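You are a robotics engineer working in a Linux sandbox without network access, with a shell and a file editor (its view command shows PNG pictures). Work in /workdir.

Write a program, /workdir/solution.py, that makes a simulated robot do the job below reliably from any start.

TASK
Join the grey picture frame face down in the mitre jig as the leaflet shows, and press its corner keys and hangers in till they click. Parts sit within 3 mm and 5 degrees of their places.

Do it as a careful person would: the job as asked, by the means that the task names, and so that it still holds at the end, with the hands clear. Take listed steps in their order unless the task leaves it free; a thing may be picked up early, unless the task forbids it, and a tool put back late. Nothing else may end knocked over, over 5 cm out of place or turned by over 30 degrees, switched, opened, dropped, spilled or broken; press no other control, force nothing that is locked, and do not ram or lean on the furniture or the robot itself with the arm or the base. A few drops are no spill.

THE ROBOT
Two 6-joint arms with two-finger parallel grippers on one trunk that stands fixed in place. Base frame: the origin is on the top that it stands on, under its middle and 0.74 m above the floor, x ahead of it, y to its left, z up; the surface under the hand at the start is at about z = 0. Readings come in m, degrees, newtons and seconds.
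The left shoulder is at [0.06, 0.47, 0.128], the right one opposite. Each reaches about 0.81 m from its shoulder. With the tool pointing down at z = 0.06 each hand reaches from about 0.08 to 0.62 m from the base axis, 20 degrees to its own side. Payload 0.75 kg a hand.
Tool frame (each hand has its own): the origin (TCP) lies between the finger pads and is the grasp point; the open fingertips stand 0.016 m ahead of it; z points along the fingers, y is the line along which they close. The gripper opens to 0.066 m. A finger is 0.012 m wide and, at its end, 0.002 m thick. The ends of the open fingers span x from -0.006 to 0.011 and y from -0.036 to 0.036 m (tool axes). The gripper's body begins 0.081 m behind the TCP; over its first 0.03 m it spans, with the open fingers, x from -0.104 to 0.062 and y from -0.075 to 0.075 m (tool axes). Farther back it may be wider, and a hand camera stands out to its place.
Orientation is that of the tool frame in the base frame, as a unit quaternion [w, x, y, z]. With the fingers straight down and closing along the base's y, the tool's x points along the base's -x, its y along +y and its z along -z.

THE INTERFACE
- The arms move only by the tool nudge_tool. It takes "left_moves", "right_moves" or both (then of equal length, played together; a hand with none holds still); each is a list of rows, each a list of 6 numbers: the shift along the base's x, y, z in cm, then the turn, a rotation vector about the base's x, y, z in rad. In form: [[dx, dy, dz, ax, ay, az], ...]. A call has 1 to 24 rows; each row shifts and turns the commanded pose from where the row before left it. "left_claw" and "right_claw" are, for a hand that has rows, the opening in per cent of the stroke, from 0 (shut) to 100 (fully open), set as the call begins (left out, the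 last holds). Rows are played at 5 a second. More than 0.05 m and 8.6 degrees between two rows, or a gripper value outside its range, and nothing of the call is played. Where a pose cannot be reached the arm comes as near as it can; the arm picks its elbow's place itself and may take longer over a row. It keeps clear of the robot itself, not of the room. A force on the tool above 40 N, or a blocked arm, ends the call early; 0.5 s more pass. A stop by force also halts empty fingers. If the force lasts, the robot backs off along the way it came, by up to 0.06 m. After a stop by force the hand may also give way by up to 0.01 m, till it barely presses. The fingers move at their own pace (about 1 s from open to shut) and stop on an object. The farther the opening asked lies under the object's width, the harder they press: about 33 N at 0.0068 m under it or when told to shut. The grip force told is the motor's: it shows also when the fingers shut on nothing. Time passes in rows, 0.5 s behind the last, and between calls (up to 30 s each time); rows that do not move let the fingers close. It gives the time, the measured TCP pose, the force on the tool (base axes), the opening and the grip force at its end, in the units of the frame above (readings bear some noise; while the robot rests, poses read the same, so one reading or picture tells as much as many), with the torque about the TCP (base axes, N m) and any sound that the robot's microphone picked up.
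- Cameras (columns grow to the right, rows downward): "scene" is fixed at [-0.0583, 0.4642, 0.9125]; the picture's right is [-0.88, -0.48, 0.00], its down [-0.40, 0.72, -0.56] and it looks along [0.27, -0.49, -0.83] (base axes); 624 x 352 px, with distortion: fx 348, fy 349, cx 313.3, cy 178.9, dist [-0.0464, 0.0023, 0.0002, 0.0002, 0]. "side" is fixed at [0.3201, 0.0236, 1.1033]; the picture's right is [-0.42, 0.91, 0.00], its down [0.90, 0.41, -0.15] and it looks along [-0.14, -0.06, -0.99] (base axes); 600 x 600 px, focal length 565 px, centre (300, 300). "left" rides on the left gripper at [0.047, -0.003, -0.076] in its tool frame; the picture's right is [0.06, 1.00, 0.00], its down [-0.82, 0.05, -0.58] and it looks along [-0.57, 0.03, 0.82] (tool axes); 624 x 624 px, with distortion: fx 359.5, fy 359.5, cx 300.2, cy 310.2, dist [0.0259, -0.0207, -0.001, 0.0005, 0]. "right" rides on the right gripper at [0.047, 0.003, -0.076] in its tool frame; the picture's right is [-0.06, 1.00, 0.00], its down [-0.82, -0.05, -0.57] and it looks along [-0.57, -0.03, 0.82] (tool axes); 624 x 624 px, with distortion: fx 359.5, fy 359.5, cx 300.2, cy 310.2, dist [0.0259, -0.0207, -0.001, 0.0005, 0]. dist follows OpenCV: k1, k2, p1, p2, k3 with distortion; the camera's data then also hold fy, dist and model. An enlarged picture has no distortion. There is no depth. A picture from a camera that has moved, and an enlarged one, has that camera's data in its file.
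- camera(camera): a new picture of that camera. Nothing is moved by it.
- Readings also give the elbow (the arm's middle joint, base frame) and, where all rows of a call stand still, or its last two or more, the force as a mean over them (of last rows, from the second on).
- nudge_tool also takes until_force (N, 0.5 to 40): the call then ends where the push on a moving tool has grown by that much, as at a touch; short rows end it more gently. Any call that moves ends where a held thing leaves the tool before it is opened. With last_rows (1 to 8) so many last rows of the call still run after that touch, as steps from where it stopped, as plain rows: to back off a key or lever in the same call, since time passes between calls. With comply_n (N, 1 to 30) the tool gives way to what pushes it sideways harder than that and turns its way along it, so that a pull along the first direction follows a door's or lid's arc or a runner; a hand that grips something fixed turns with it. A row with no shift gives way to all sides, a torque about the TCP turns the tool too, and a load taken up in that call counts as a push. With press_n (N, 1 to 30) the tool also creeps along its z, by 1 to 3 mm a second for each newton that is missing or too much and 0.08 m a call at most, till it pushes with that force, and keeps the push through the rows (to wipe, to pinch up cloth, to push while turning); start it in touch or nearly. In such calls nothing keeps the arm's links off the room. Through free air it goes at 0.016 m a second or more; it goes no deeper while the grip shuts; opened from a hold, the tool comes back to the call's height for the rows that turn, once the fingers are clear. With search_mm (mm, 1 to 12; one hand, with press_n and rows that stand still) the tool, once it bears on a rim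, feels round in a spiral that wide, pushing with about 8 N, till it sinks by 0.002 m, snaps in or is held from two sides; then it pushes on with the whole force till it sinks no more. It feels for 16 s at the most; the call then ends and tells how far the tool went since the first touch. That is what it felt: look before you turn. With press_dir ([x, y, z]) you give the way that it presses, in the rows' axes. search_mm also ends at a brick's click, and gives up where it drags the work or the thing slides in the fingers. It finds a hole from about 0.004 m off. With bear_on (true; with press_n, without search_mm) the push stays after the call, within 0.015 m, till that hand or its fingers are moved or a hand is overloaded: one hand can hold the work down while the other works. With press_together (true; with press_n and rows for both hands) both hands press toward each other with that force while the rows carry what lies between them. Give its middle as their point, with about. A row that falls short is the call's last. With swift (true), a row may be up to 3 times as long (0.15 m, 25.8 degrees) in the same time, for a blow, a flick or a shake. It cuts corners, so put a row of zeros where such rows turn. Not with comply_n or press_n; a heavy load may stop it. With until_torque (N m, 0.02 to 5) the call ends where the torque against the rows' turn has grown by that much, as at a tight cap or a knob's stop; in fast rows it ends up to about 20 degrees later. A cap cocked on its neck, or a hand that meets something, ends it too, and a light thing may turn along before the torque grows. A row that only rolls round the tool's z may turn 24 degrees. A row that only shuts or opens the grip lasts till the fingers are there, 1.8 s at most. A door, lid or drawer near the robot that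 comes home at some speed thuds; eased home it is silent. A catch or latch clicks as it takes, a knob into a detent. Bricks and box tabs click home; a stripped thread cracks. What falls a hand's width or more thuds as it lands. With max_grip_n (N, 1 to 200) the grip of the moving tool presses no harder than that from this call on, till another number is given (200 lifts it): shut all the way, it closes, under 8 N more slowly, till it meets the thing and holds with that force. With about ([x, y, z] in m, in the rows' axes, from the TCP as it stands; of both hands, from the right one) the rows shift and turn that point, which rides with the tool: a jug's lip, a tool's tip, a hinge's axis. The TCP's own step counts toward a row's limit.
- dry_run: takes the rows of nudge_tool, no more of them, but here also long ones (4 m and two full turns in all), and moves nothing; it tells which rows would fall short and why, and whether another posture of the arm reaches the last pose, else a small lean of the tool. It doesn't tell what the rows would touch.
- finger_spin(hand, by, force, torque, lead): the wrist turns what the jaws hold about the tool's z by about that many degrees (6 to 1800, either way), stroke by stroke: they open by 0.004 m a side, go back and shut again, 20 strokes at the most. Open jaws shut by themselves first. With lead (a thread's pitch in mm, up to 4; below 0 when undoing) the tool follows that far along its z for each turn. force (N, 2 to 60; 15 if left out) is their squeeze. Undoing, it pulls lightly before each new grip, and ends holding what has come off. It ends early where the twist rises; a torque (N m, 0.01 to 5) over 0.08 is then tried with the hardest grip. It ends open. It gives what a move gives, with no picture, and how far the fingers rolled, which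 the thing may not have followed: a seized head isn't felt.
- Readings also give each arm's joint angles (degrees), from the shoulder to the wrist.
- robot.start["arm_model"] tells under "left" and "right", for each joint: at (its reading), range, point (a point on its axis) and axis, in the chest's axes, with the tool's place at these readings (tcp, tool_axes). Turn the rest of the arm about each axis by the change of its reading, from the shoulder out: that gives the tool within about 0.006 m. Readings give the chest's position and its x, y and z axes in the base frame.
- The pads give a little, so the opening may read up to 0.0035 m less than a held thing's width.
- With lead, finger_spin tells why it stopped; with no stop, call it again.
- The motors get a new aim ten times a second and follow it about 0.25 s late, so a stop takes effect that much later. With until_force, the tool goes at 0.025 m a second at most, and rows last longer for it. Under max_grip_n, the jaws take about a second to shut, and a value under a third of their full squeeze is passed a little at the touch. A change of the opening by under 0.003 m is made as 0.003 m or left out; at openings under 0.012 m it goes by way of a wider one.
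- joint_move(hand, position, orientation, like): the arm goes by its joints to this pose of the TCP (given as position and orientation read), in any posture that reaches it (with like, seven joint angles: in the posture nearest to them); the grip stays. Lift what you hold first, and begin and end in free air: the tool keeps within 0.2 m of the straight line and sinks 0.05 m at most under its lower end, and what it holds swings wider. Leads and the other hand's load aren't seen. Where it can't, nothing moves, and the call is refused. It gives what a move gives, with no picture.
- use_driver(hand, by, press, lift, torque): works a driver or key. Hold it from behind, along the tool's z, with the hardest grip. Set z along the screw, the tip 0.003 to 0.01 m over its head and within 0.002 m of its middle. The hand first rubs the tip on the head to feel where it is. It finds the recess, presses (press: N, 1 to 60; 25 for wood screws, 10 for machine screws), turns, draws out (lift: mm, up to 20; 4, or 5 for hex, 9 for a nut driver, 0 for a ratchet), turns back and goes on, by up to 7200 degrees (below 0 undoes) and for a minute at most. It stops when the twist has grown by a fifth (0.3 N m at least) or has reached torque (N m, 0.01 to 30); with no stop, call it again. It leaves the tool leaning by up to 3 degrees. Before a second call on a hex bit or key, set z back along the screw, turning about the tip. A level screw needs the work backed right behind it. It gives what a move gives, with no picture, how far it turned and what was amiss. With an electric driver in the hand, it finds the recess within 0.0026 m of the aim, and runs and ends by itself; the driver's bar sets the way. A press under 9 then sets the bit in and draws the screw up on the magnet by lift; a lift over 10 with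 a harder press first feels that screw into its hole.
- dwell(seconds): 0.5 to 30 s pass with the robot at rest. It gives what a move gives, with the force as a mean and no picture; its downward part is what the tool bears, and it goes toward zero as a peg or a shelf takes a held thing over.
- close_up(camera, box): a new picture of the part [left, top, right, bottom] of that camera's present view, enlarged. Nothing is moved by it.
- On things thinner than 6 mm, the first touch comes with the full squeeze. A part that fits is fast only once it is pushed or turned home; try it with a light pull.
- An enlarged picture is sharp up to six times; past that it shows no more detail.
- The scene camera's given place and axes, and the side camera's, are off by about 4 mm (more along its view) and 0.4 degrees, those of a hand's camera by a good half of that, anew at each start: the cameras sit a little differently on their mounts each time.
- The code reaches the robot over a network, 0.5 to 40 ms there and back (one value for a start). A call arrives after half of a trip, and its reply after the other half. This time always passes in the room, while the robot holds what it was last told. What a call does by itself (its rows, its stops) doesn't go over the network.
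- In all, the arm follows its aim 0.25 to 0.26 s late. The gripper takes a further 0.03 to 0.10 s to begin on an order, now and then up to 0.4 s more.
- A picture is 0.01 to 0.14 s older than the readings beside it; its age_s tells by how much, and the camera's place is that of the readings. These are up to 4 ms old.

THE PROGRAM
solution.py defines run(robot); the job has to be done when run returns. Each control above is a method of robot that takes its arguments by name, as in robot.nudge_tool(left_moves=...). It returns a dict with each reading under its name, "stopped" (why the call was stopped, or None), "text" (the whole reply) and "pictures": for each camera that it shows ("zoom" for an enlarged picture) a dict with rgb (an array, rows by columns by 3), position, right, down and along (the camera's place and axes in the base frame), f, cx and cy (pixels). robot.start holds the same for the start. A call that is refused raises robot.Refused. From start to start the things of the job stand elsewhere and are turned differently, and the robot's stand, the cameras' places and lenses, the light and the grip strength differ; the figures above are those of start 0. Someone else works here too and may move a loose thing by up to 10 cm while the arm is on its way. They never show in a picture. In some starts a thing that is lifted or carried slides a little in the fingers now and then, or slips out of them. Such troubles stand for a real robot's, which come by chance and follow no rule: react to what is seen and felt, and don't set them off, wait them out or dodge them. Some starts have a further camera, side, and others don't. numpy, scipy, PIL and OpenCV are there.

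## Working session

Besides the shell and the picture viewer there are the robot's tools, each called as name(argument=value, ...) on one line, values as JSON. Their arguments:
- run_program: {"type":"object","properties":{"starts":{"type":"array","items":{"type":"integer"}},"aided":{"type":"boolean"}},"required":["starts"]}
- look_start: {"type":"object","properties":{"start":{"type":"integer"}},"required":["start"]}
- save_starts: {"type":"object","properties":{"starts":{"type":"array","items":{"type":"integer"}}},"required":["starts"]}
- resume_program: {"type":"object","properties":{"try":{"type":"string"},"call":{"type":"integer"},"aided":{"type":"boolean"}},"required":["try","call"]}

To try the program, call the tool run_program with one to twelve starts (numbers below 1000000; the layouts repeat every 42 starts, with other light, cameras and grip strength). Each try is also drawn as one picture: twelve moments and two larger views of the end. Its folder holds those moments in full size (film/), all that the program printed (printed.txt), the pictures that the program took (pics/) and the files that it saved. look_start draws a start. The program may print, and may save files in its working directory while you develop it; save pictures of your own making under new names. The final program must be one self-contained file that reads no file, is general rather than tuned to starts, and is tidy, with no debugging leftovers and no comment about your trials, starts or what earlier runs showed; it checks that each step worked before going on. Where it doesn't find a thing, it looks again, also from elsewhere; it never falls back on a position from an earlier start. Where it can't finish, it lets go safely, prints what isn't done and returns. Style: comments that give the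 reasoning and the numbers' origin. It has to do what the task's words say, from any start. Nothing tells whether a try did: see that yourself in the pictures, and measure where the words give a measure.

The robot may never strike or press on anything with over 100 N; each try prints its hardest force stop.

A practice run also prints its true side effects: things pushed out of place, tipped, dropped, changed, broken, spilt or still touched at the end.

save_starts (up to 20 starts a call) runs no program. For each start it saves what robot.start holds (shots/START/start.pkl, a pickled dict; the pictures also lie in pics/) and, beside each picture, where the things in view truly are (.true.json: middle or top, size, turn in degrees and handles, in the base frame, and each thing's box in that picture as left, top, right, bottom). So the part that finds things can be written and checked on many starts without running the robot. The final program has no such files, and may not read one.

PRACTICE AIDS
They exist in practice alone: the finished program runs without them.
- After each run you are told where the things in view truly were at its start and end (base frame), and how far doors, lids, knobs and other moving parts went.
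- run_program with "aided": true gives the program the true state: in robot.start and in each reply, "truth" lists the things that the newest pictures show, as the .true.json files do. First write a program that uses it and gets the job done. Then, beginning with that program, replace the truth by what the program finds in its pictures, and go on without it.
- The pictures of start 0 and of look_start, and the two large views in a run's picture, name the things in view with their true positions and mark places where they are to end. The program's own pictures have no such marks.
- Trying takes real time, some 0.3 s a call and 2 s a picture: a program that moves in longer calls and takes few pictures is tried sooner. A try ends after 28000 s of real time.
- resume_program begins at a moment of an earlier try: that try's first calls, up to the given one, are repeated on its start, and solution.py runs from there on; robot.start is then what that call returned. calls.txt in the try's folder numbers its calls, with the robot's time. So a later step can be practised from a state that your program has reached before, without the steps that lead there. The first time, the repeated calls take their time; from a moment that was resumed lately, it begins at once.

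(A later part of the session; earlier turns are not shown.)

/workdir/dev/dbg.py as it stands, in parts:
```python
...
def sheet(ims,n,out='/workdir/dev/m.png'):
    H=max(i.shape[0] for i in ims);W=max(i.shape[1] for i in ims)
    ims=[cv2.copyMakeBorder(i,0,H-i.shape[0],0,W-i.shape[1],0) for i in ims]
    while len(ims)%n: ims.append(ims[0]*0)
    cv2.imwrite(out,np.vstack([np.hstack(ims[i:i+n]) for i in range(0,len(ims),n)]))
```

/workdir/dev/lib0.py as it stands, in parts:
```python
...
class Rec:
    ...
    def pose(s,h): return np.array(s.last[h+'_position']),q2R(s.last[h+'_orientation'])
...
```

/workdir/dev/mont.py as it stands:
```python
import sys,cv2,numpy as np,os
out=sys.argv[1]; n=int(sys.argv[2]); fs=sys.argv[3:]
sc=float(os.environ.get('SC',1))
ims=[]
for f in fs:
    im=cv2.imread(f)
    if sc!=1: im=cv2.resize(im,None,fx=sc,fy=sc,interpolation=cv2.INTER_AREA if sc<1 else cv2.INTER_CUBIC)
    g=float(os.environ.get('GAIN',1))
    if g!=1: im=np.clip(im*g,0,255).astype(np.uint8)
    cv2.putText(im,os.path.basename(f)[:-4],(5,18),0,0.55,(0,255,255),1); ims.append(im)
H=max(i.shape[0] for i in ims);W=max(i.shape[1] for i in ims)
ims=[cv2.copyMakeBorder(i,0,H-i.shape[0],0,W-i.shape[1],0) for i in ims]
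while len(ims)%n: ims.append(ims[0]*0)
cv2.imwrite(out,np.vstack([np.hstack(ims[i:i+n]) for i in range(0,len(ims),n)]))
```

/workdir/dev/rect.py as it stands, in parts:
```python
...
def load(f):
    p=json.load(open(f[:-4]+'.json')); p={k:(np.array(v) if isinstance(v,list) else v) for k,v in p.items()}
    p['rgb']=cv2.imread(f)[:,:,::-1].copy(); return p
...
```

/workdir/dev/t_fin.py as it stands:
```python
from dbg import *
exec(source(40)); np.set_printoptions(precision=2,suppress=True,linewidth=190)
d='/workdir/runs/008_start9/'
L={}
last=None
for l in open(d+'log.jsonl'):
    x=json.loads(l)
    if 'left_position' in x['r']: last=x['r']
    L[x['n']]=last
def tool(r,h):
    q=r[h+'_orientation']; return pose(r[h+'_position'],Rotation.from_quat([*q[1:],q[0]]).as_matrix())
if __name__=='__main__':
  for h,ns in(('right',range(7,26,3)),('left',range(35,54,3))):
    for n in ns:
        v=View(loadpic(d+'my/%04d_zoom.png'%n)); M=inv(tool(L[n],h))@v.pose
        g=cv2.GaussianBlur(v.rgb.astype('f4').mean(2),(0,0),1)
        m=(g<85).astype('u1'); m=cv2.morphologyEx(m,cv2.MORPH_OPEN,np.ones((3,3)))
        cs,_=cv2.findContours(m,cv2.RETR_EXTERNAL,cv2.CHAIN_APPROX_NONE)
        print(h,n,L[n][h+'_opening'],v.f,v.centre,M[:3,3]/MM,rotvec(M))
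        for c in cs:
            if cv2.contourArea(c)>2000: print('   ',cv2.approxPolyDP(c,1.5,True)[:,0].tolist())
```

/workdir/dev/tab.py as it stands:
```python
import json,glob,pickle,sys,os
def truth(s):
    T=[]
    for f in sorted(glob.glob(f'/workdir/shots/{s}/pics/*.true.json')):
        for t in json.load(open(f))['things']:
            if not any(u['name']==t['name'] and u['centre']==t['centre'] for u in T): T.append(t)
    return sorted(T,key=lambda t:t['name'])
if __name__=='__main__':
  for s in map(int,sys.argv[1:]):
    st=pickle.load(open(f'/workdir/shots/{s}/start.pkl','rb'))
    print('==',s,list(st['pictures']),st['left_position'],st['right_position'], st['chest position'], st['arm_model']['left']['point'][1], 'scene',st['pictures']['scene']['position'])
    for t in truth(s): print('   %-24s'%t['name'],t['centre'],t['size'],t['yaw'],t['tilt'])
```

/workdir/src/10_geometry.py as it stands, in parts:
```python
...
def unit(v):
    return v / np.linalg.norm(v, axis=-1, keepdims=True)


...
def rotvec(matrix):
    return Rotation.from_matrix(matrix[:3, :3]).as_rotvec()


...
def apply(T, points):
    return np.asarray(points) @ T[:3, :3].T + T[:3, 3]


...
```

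```bash
cd /workdir/dev; cat > t_fin2.py <<'E'
from t_fin import *
import pickle
for h in('left','right'):
    A=[]
    for s in range(60):
        st=pickle.load(open(f'/workdir/shots/{s}/start.pkl','rb')); p=st['pictures'][h]
        C=pose(p['position'],np.array([p['right'],p['down'],p['along']]).T); M=inv(tool(st,h))@C
        A.append(np.r_[M[:3,3]/MM,rotvec(M)/DEG])
    A=np.array(A); print(h,A.mean(0),A.std(0)); print(A[:6])
print({k:(v if k!='rgb' else 0) for k,v in p.items()}); print(st['text'][:1500]); print(st.keys())
ims=[cv2.resize(cv2.imread(f'/workdir/shots/{s}/pics/000_side.png'),(230,230),interpolation=cv2.INTER_AREA) for s in list(range(0,32))+list(range(42,50))]
sheet(ims,8)
E
python3 t_fin2.py
```

```text
left [ 46.98  -2.68 -75.41 -28.08 -26.44  83.63] [0.33 0.29 0.17 0.09 0.06 0.07]
[[ 46.9   -2.39 -75.06 -28.16 -26.55  83.51]
 [ 46.81  -2.99 -75.75 -28.16 -26.49  83.63]
 [ 46.71  -2.71 -75.34 -28.11 -26.47  83.62]
 [ 46.95  -2.34 -75.36 -27.99 -26.49  83.66]
 [ 47.25  -2.29 -75.25 -27.99 -26.39  83.62]
 [ 46.89  -2.34 -75.23 -28.05 -26.39  83.45]]
right [ 47.04   3.14 -77.25 -26.88 -28.54  90.22] [0.76 0.71 0.27 0.08 0.07 0.07]
[[ 46.13   3.89 -77.65 -26.89 -28.49  90.13]
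 [ 45.86   3.27 -77.15 -26.8  -28.58  90.21]
 [ 45.86   3.22 -77.26 -26.88 -28.54  90.26]
 [ 47.37   3.78 -77.15 -26.8  -28.57  90.29]
 [ 47.29   3.7  -77.55 -26.79 -28.53  90.25]
 [ 47.31   3.78 -77.24 -26.89 -28.53  90.06]]
{'position': array([ 0.3 , -0.23,  0.33]), 'right': array([ 0.06,  1.  , -0.01]), 'down': array([ 0.82, -0.04,  0.57]), 'along': array([ 0.57, -0.04, -0.82]), 'f': 359.5, 'cx': 300.2, 'cy': 310.2, 'fy': 359.5, 'dist': array([ 0.03, -0.02, -0.  ,  0.  ,  0.  ]), 'model': 'radial', 'age_s': 0.015, 'rgb': 0}
time_s: 0.0
left_position: [0.3318, 0.1255, 0.2382]
left_orientation: [-0.003, 0.0, 1.0, 0.006]
left_contact_force: [-0.1, -0.3, -1.1]
left_ft_torque: [-0.01, 0.03, 0.02]
left_opening: 0.0659
left_finger_force: 0.1
left_joint angles: [51.7, 17.0, 0.0, 65.2, 0.0, 98.6, 51.7]
left_elbow: [0.1489, 0.3561, 0.398]
right_position: [0.3456, -0.2352, 0.2539]
right_orientation: [-0.004, -0.001, 1.0, -0.004]
right_contact_force: [0.2, -0.4, 0.2]
right_ft_torque: [-0.02, 0.0, 0.0]
right_opening: 0.0659
right_finger_force: 0.0
right_joint angles: [39.4, 2.6, 0.0, 81.9, 0.0, 96.1, 39.3]
right_elbow: [0.1169, -0.424, 0.425]
chest position: [0.0001, 0.0, 0.128]
chest axes: [[1.0, 0.0004, 0.0], [-0.0004, 1.0, 0.0], [0.0, 0.0, 1.0]]
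dict_keys(['stopped', 'text', 'time_s', 'left_position', 'left_orientation', 'left_contact_force', 'left_ft_torque', 'left_opening', 'left_finger_force', 'left_joint angles', 'left_elbow', 'right_position', 'right_orientation', 'right_contact_force', 'right_ft_torque', 'right_opening', 'right_finger_force', 'right_joint angles', 'right_elbow', 'chest position', 'chest axes', 'pictures', 'arm_model'])
```

View /workdir/dev/m.png

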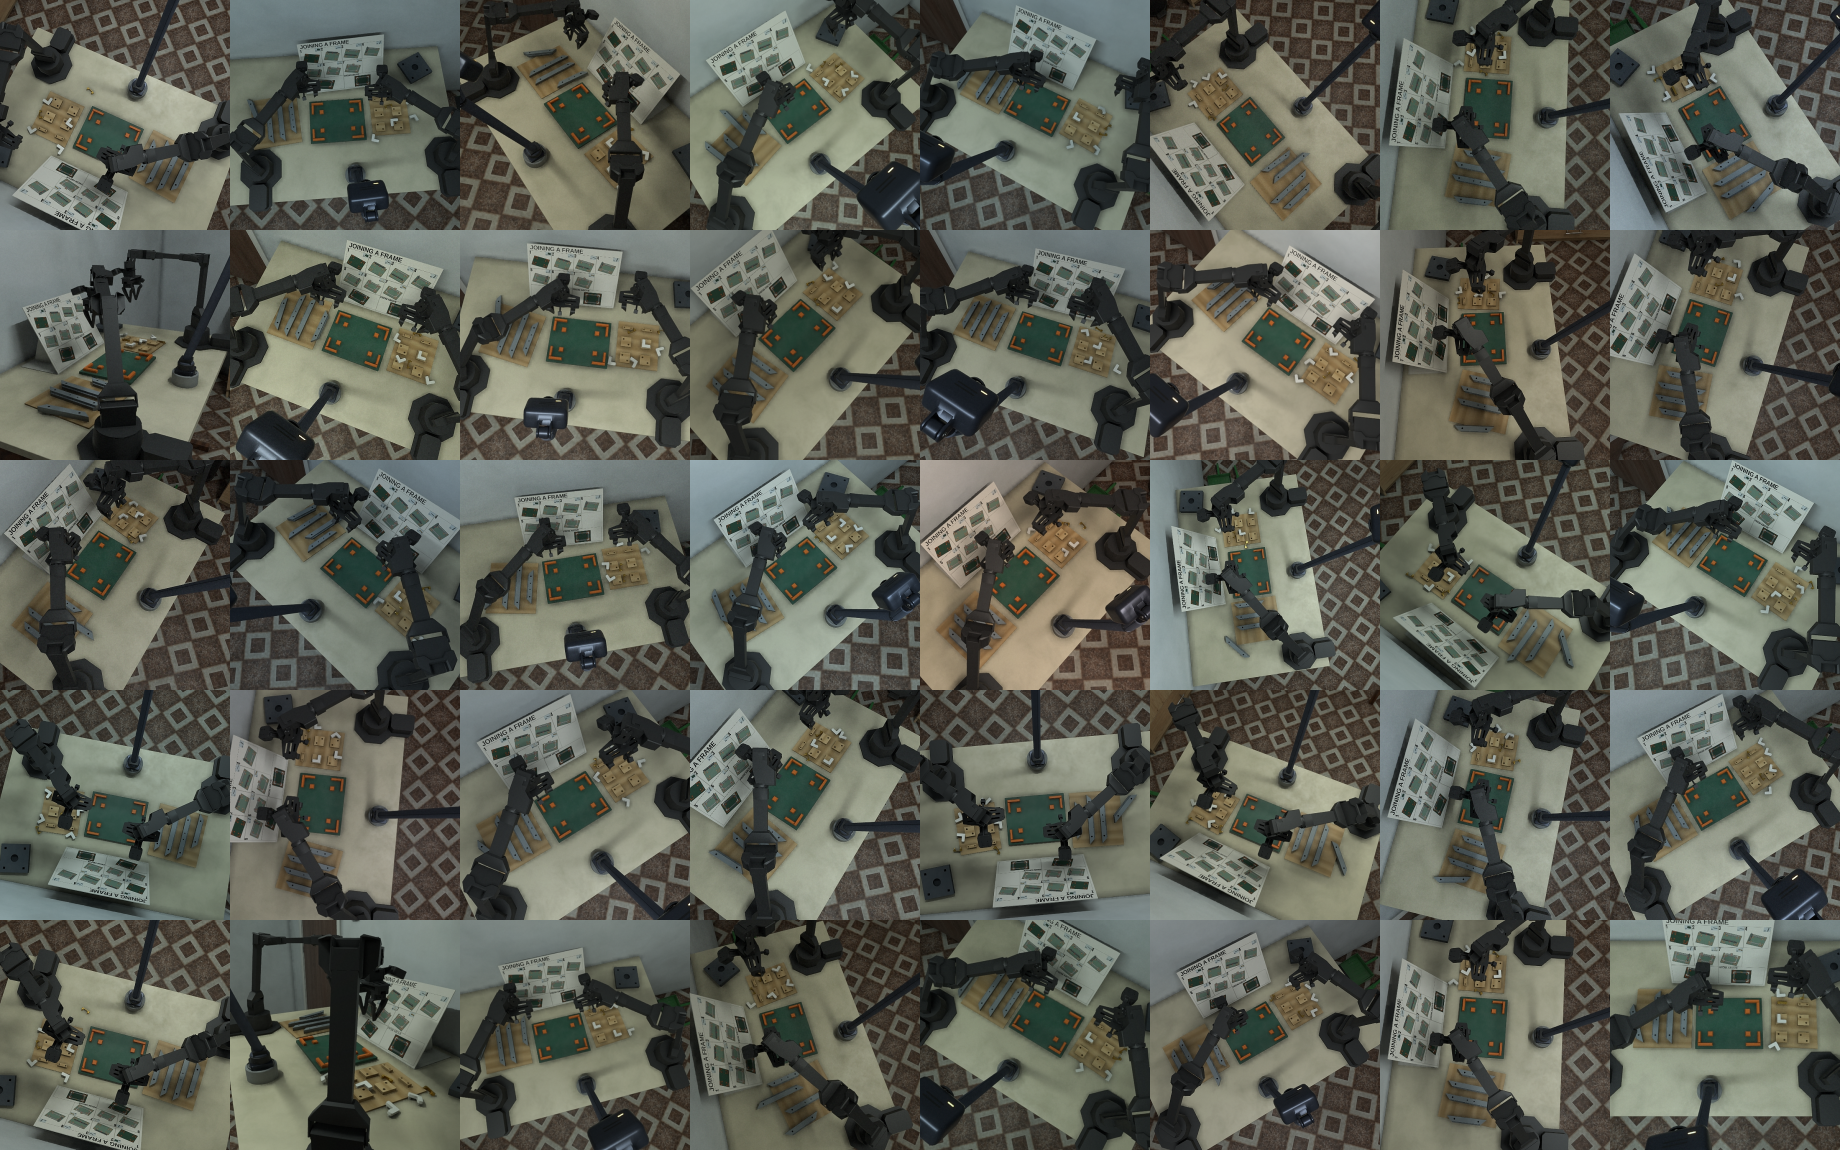

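```bash
cd /workdir/dev; cat > t_fin3.py <<'E'
from t_fin import *
from scipy.optimize import least_squares
MOUNT={'left':pose(np.array([47,-2.8,-76])*MM,rot(np.array([-28.08,-26.44,83.63])*DEG)),'right':pose(np.array([47,2.8,-76])*MM,rot(np.array([-26.88,-28.54,90.22])*DEG))}
# (side, opening, pixel) for named features
F={'right':{
 'tip_in':[(-1,66,43,187),(-1,53,93,185),(-1,40,142,181),(-1,29.9,181,180),(-1,20,220,178),(-1,12.1,250,176),(-1,5.9,273,175),(1,66,556,159),(1,53,505,162),(1,40,454,164),(1,29.9,415,167),(1,20,376,169),(1,12.1,345,170),(1,5.9,321,172)],
 'tip_out':[(-1,66,31,187),(-1,53,80,185),(-1,40,129,182),(-1,29.9,169,180),(-1,20,207,178),(-1,12.1,238,177),(-1,5.9,261,176),(1,66,570,158),(1,53,518,161),(1,40,468,164),(1,29.9,430,167),(1,20,388,168),(1,12.1,358,171),(1,5.9,332,171)],
 'tip_low':[(-1,66,63,253),(-1,53,109,251),(-1,12.1,258,247),(-1,5.9,280,245),(1,66,547,231),(1,53,498,232),(1,40,450,236),(1,29.9,413,238),(1,20,376,241),(1,12.1,346,241)]},
 'left':{
 'tip_in':[(-1,66,70,155),(-1,53,119,158),(-1,40,169,161),(-1,29.9,207,163),(-1,20,245,165),(-1,12.1,276,167),(-1,5.9,299,168),(1,66,568,184),(1,53,520,181),(1,40,472,178),(1,29.9,435,176),(1,20,398,175),(1,12.1,368,173),(1,5.9,345,172)],
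 'tip_out':[(-1,66,59,154),(-1,53,106,158),(-1,40,157,160),(-1,29.9,196,162),(-1,20,233,165),(-1,12.1,265,166),(-1,5.9,288,167),(1,66,581,184),(1,53,532,181),(1,40,482,178),(1,29.9,444,175),(1,20,409,175),(1,12.1,378,173),(1,5.9,356,172)],
 'tip_low':[(-1,66,79,224),(-1,53,126,228),(-1,40,174,228),(-1,29.9,210,230),(-1,20,246,232),(-1,12.1,274,238),(-1,5.9,296,238),(1,66,550,250),(1,53,505,249),(1,40,459,247),(1,29.9,423,240),(1,20,389,236),(1,12.1,360,240),(1,5.9,339,243)]}}
LN={'right':{
 'inner':[(-1,20,160,623),(-1,12.1,200,622),(-1,5.9,229,623),(1,66,623,419),(1,53,623,589),(1,40,565,623),(1,29.9,512,623),(1,20,460,623),(1,12.1,418,622),(1,5.9,388,623)],
 'top':[(-1,66,0,196),(1,66,623,170),(1,53,623,188),(1,40,623,208),(1,29.9,623,228),(1,20,623,250),(1,12.1,623,272),(1,5.9,623,290)]},
 'left':{'inner':[(-1,66,0,418),(-1,53,0,584),(-1,40,55,623),(-1,29.9,107,623),(-1,20,158,623),(-1,12.1,199,623),(-1,5.9,230,623),(1,20,456,623),(1,12.1,417,623),(1,5.9,388,623)],
 'top':[(-1,66,0,167),(-1,53,0,184),(-1,40,0,203),(-1,29.9,0,221),(-1,20,0,243),(-1,12.1,0,262),(-1,5.9,0,279),(1,66,623,197),(1,53,623,211),(1,40,623,228),(1,29.9,623,244),(1,20,623,262),(1,12.1,623,279)]}}
if __name__=='__main__':
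  for h in F:
    def proj(P,s,w,dy):
        q=apply(inv(MOUNT[h]),np.array([P[0],dy+s*(P[1]+w/2),P[2]])*MM); return q[:2]/q[2]*750.6+[312,332.1]
    def res(x):
        r=[]
        for i,k in enumerate(F[h]):
            for s,w,u,v in F[h][k]: r+=list(proj(x[1+3*i:4+3*i],s,w,x[0])-[u,v])
        for i,(k,a) in enumerate((('inner',7),('top',4))):
            for s,w,u,v in LN[h][k]:
                p0=proj(x[a:a+3],s,w,x[0]); p1=proj([x[10+2*i],x[11+2*i],-30],s,w,x[0]); n=unit(p1-p0); e=np.array([u,v])-p0; r.append(n[0]*e[1]-n[1]*e[0])
        return r
    r=least_squares(res,[0,5,0,16,5,2,16,-5,0,16,-20,2,20,15]); print(h,r.x,np.std(r.fun), np.sqrt(np.diag(np.linalg.inv(r.jac.T@r.jac))))
E
python3 t_fin3.py
```

```text
right [ -1.47   8.27   0.13  14.95   8.44   1.71  14.57  -1.7    0.02  14.54 -17.78   4.51  17.18  21.7 ] 0.8479503419345258 [0.02 0.13 0.06 0.29 0.12 0.07 0.29 0.19 0.08 0.34 0.35 0.09 0.45 0.97]
left [  0.88   7.52   0.14  17.85   7.76   1.54  17.41  -2.34  -0.    17.42 -19.09   4.71  17.73  21.81] 1.0729725430140875 [0.02 0.14 0.07 0.31 0.13 0.07 0.31 0.17 0.07 0.33 0.36 0.09 0.31 0.75]
```

```bash
cd /workdir; ls runs/006_start1/pics | grep png | tr '\n' ' '; d=runs/006_start1/pics; GAIN=1.4 SC=0.5 python3 dev/mont.py dev/m.png 6 $(ls $d/1[1-7]*.png | awk 'NR>3')
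```

```text
000_left.png 000_right.png 000_scene.png 000_side.png 004_zoom.png 005_zoom.png 006_zoom.png 007_zoom.png 008_zoom.png 009_zoom.png 010_zoom.png 011_zoom.png 013_left.png 016_left.png 018_left.png 020_left.png 022_left.png 025_left.png 027_left.png 031_left.png 033_left.png 036_left.png 038_left.png 040_left.png 043_left.png 045_left.png 116_left.png 119_left.png 121_left.png 123_left.png 126_left.png 128_left.png 130_left.png 132_left.png 135_left.png 137_right.png 138_zoom.png 140_right.png 141_zoom.png 144_right.png 145_zoom.png 147_right.png 148_zoom.png 150_right.png 151_zoom.png 154_right.png 155_zoom.png 158_right.png 159_zoom.png 162_right.png 163_zoom.png 165_right.png 166_zoom.png 168_right.png 169_zoom.png 172_right.png 173_zoom.png 175_right.png 176_zoom.png 
```

View /workdir/dev/m.png

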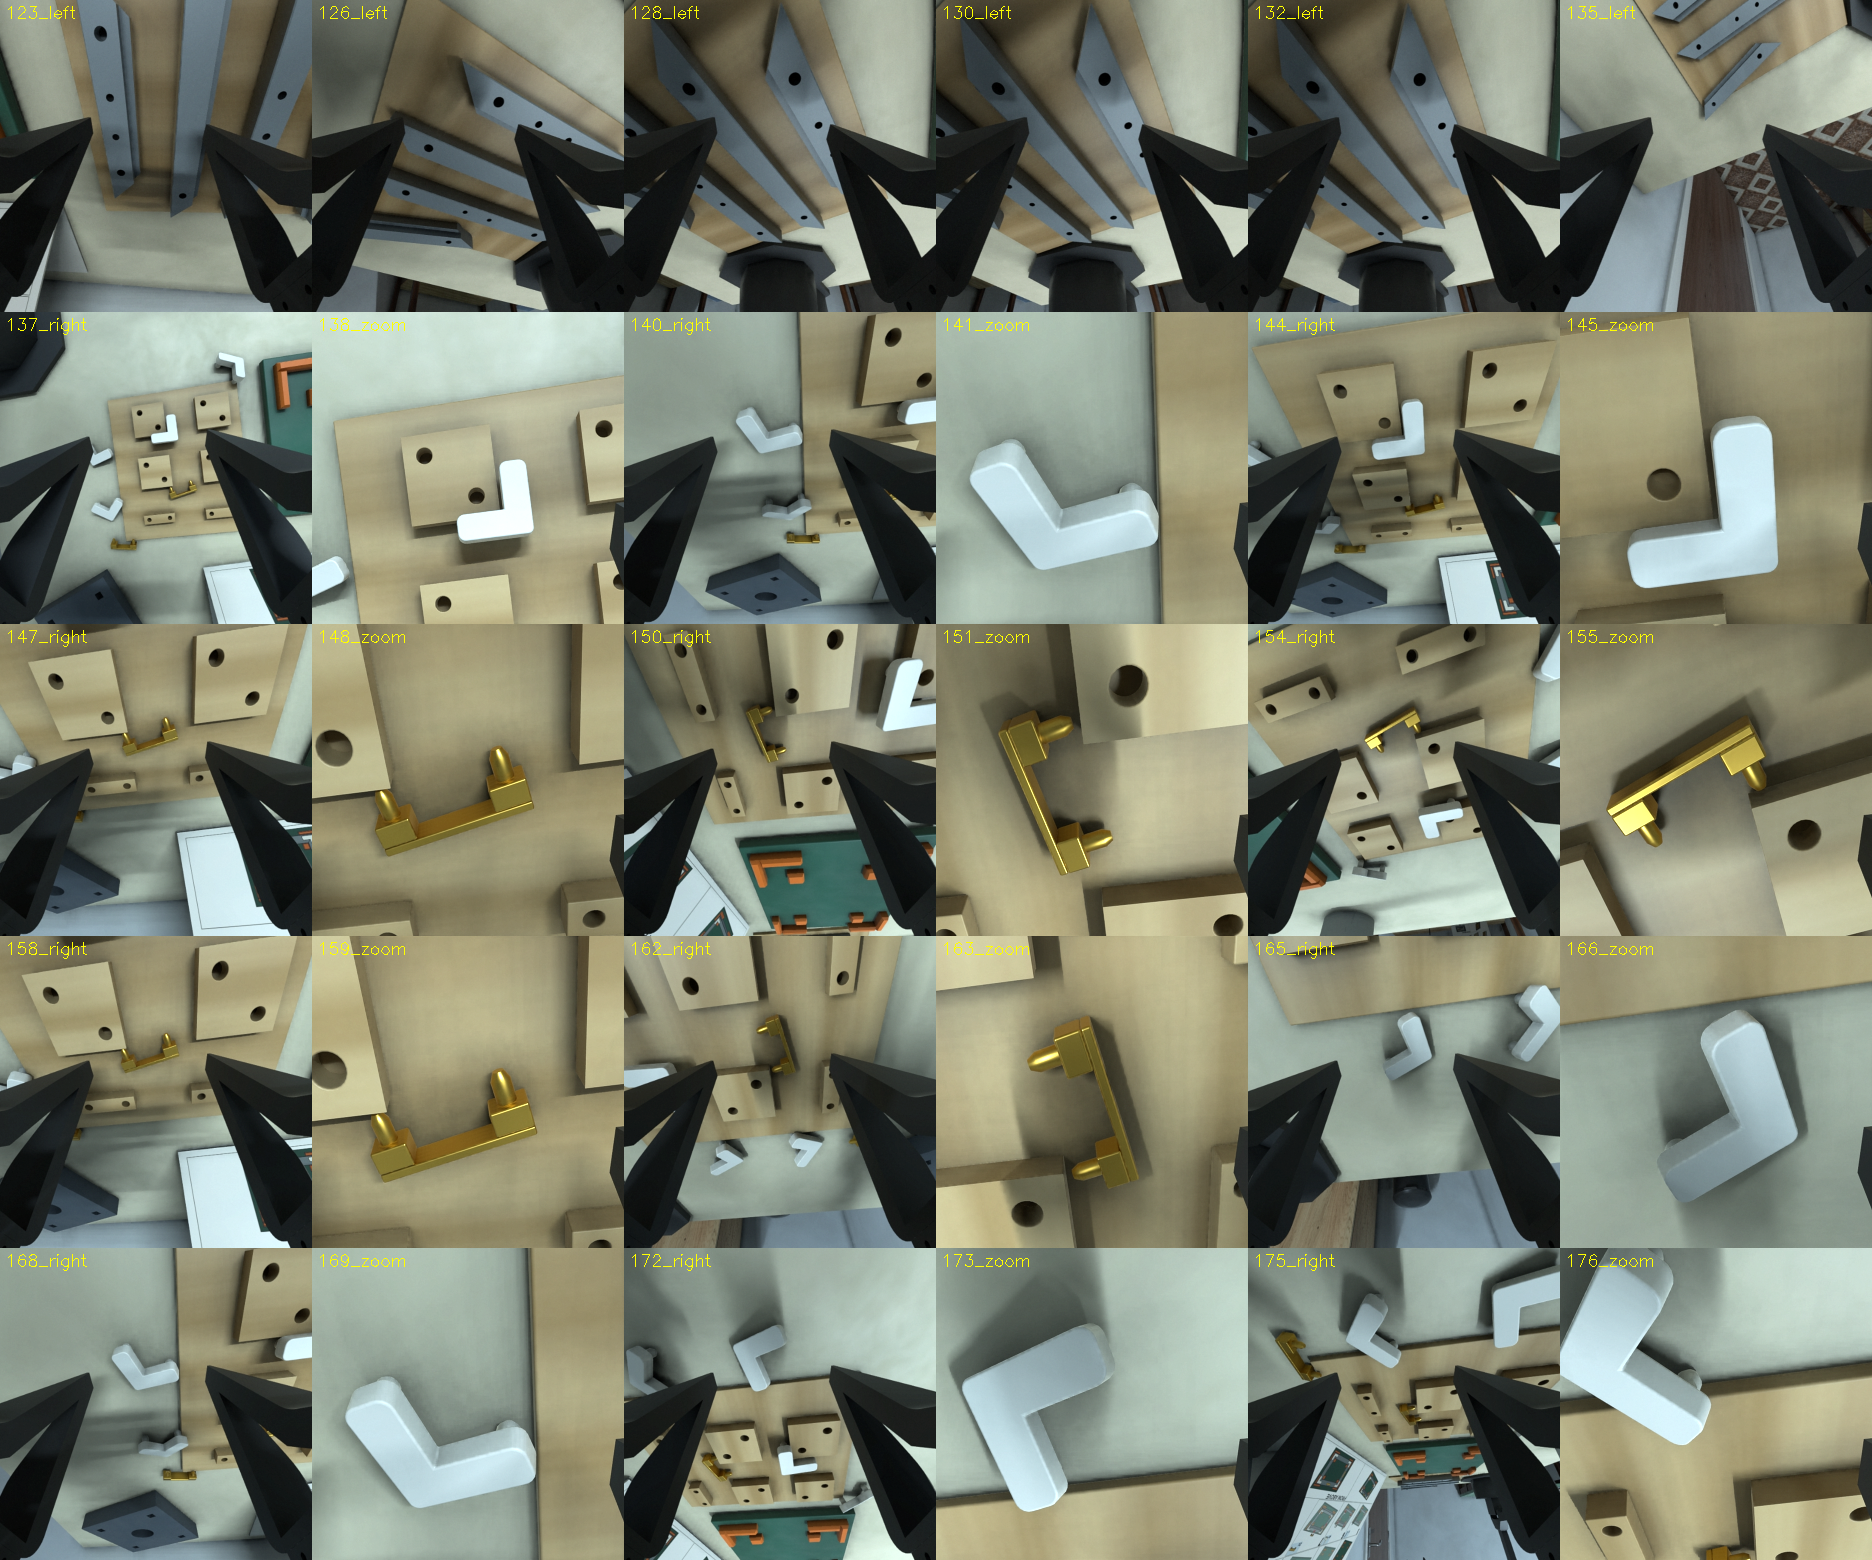

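```bash
cd /workdir; d=runs/006_start1/pics; GAIN=1.2 python3 dev/mont.py dev/m.png 3 $d/169_zoom.png $d/176_zoom.png $d/145_zoom.png $d/159_zoom.png $d/163_zoom.png $d/155_zoom.png; d=runs/005_start1/pics; ls $d;  GAIN=1.4 SC=1.4 python3 dev/mont.py dev/m2.png 2 $d/009_zoom.png $d/010_zoom.png runs/006_start1/pics/121_left.png runs/006_start1/pics/123_left.png; python3 dev/tab.py 1
```

```text
000_left.json
000_left.png
000_right.json
000_right.png
000_scene.json
000_scene.png
000_side.json
000_side.png
002_side.json
002_side.png
003_zoom.json
003_zoom.png
004_zoom.json
004_zoom.png
005_zoom.json
005_zoom.png
006_zoom.json
006_zoom.png
007_zoom.json
007_zoom.png
008_zoom.json
008_zoom.png
009_zoom.json
009_zoom.png
010_zoom.json
010_zoom.png
== 1 ['scene', 'right', 'left', 'side'] [0.3658, 0.2043, 0.2142] [0.3259, -0.1384, 0.214] [0.0, 0.0001, 0.128] [0.06, 0.47, 0.0] scene [-0.5935  0.7904  0.8998]
   bridge hanger            [0.349, -0.21, 0.011] [0.042, 0.01, 0.017] 103.0 90
   bridge hanger            [0.427, -0.314, 0.007] [0.042, 0.01, 0.017] 83.0 106
   corner key               [0.27, -0.334, 0.009] [0.039, 0.039, 0.018] 106.0 19
   corner key               [0.181, -0.123, 0.012] [0.039, 0.039, 0.018] -108.0 28
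   corner key               [0.255, -0.227, 0.017] [0.039, 0.039, 0.018] 180.0 5
   corner key               [0.36, -0.331, 0.009] [0.039, 0.039, 0.018] 140.0 19
   drilled long moulding    [0.309, 0.427, 0.016] [0.24, 0.028, 0.02] 6.0 0
   drilled short moulding   [0.321, 0.307, 0.016] [0.18, 0.028, 0.02] 6.0 0
   fittings board           [0.31, -0.21, 0.009] [0.2, 0.23, 0.017] -90.0 0
   joining leaflet          [0.563, 0.024, 0.133] [0.42, 0.193, 0.265] -87.0 0
   lantern plinth           [0.564, -0.382, 0.012] [0.14, 0.14, 0.024] -64.0 0
   mitre jig                [0.29, 0.07, 0.014] [0.29, 0.23, 0.027] -90.0 0
   moulding board           [0.312, 0.397, 0.003] [0.25, 0.27, 0.006] -84.0 0
   plain long moulding      [0.315, 0.367, 0.016] [0.24, 0.028, 0.02] 6.0 0
   plain short moulding     [0.361, 0.503, 0.016] [0.18, 0.028, 0.02] -159.0 0
```

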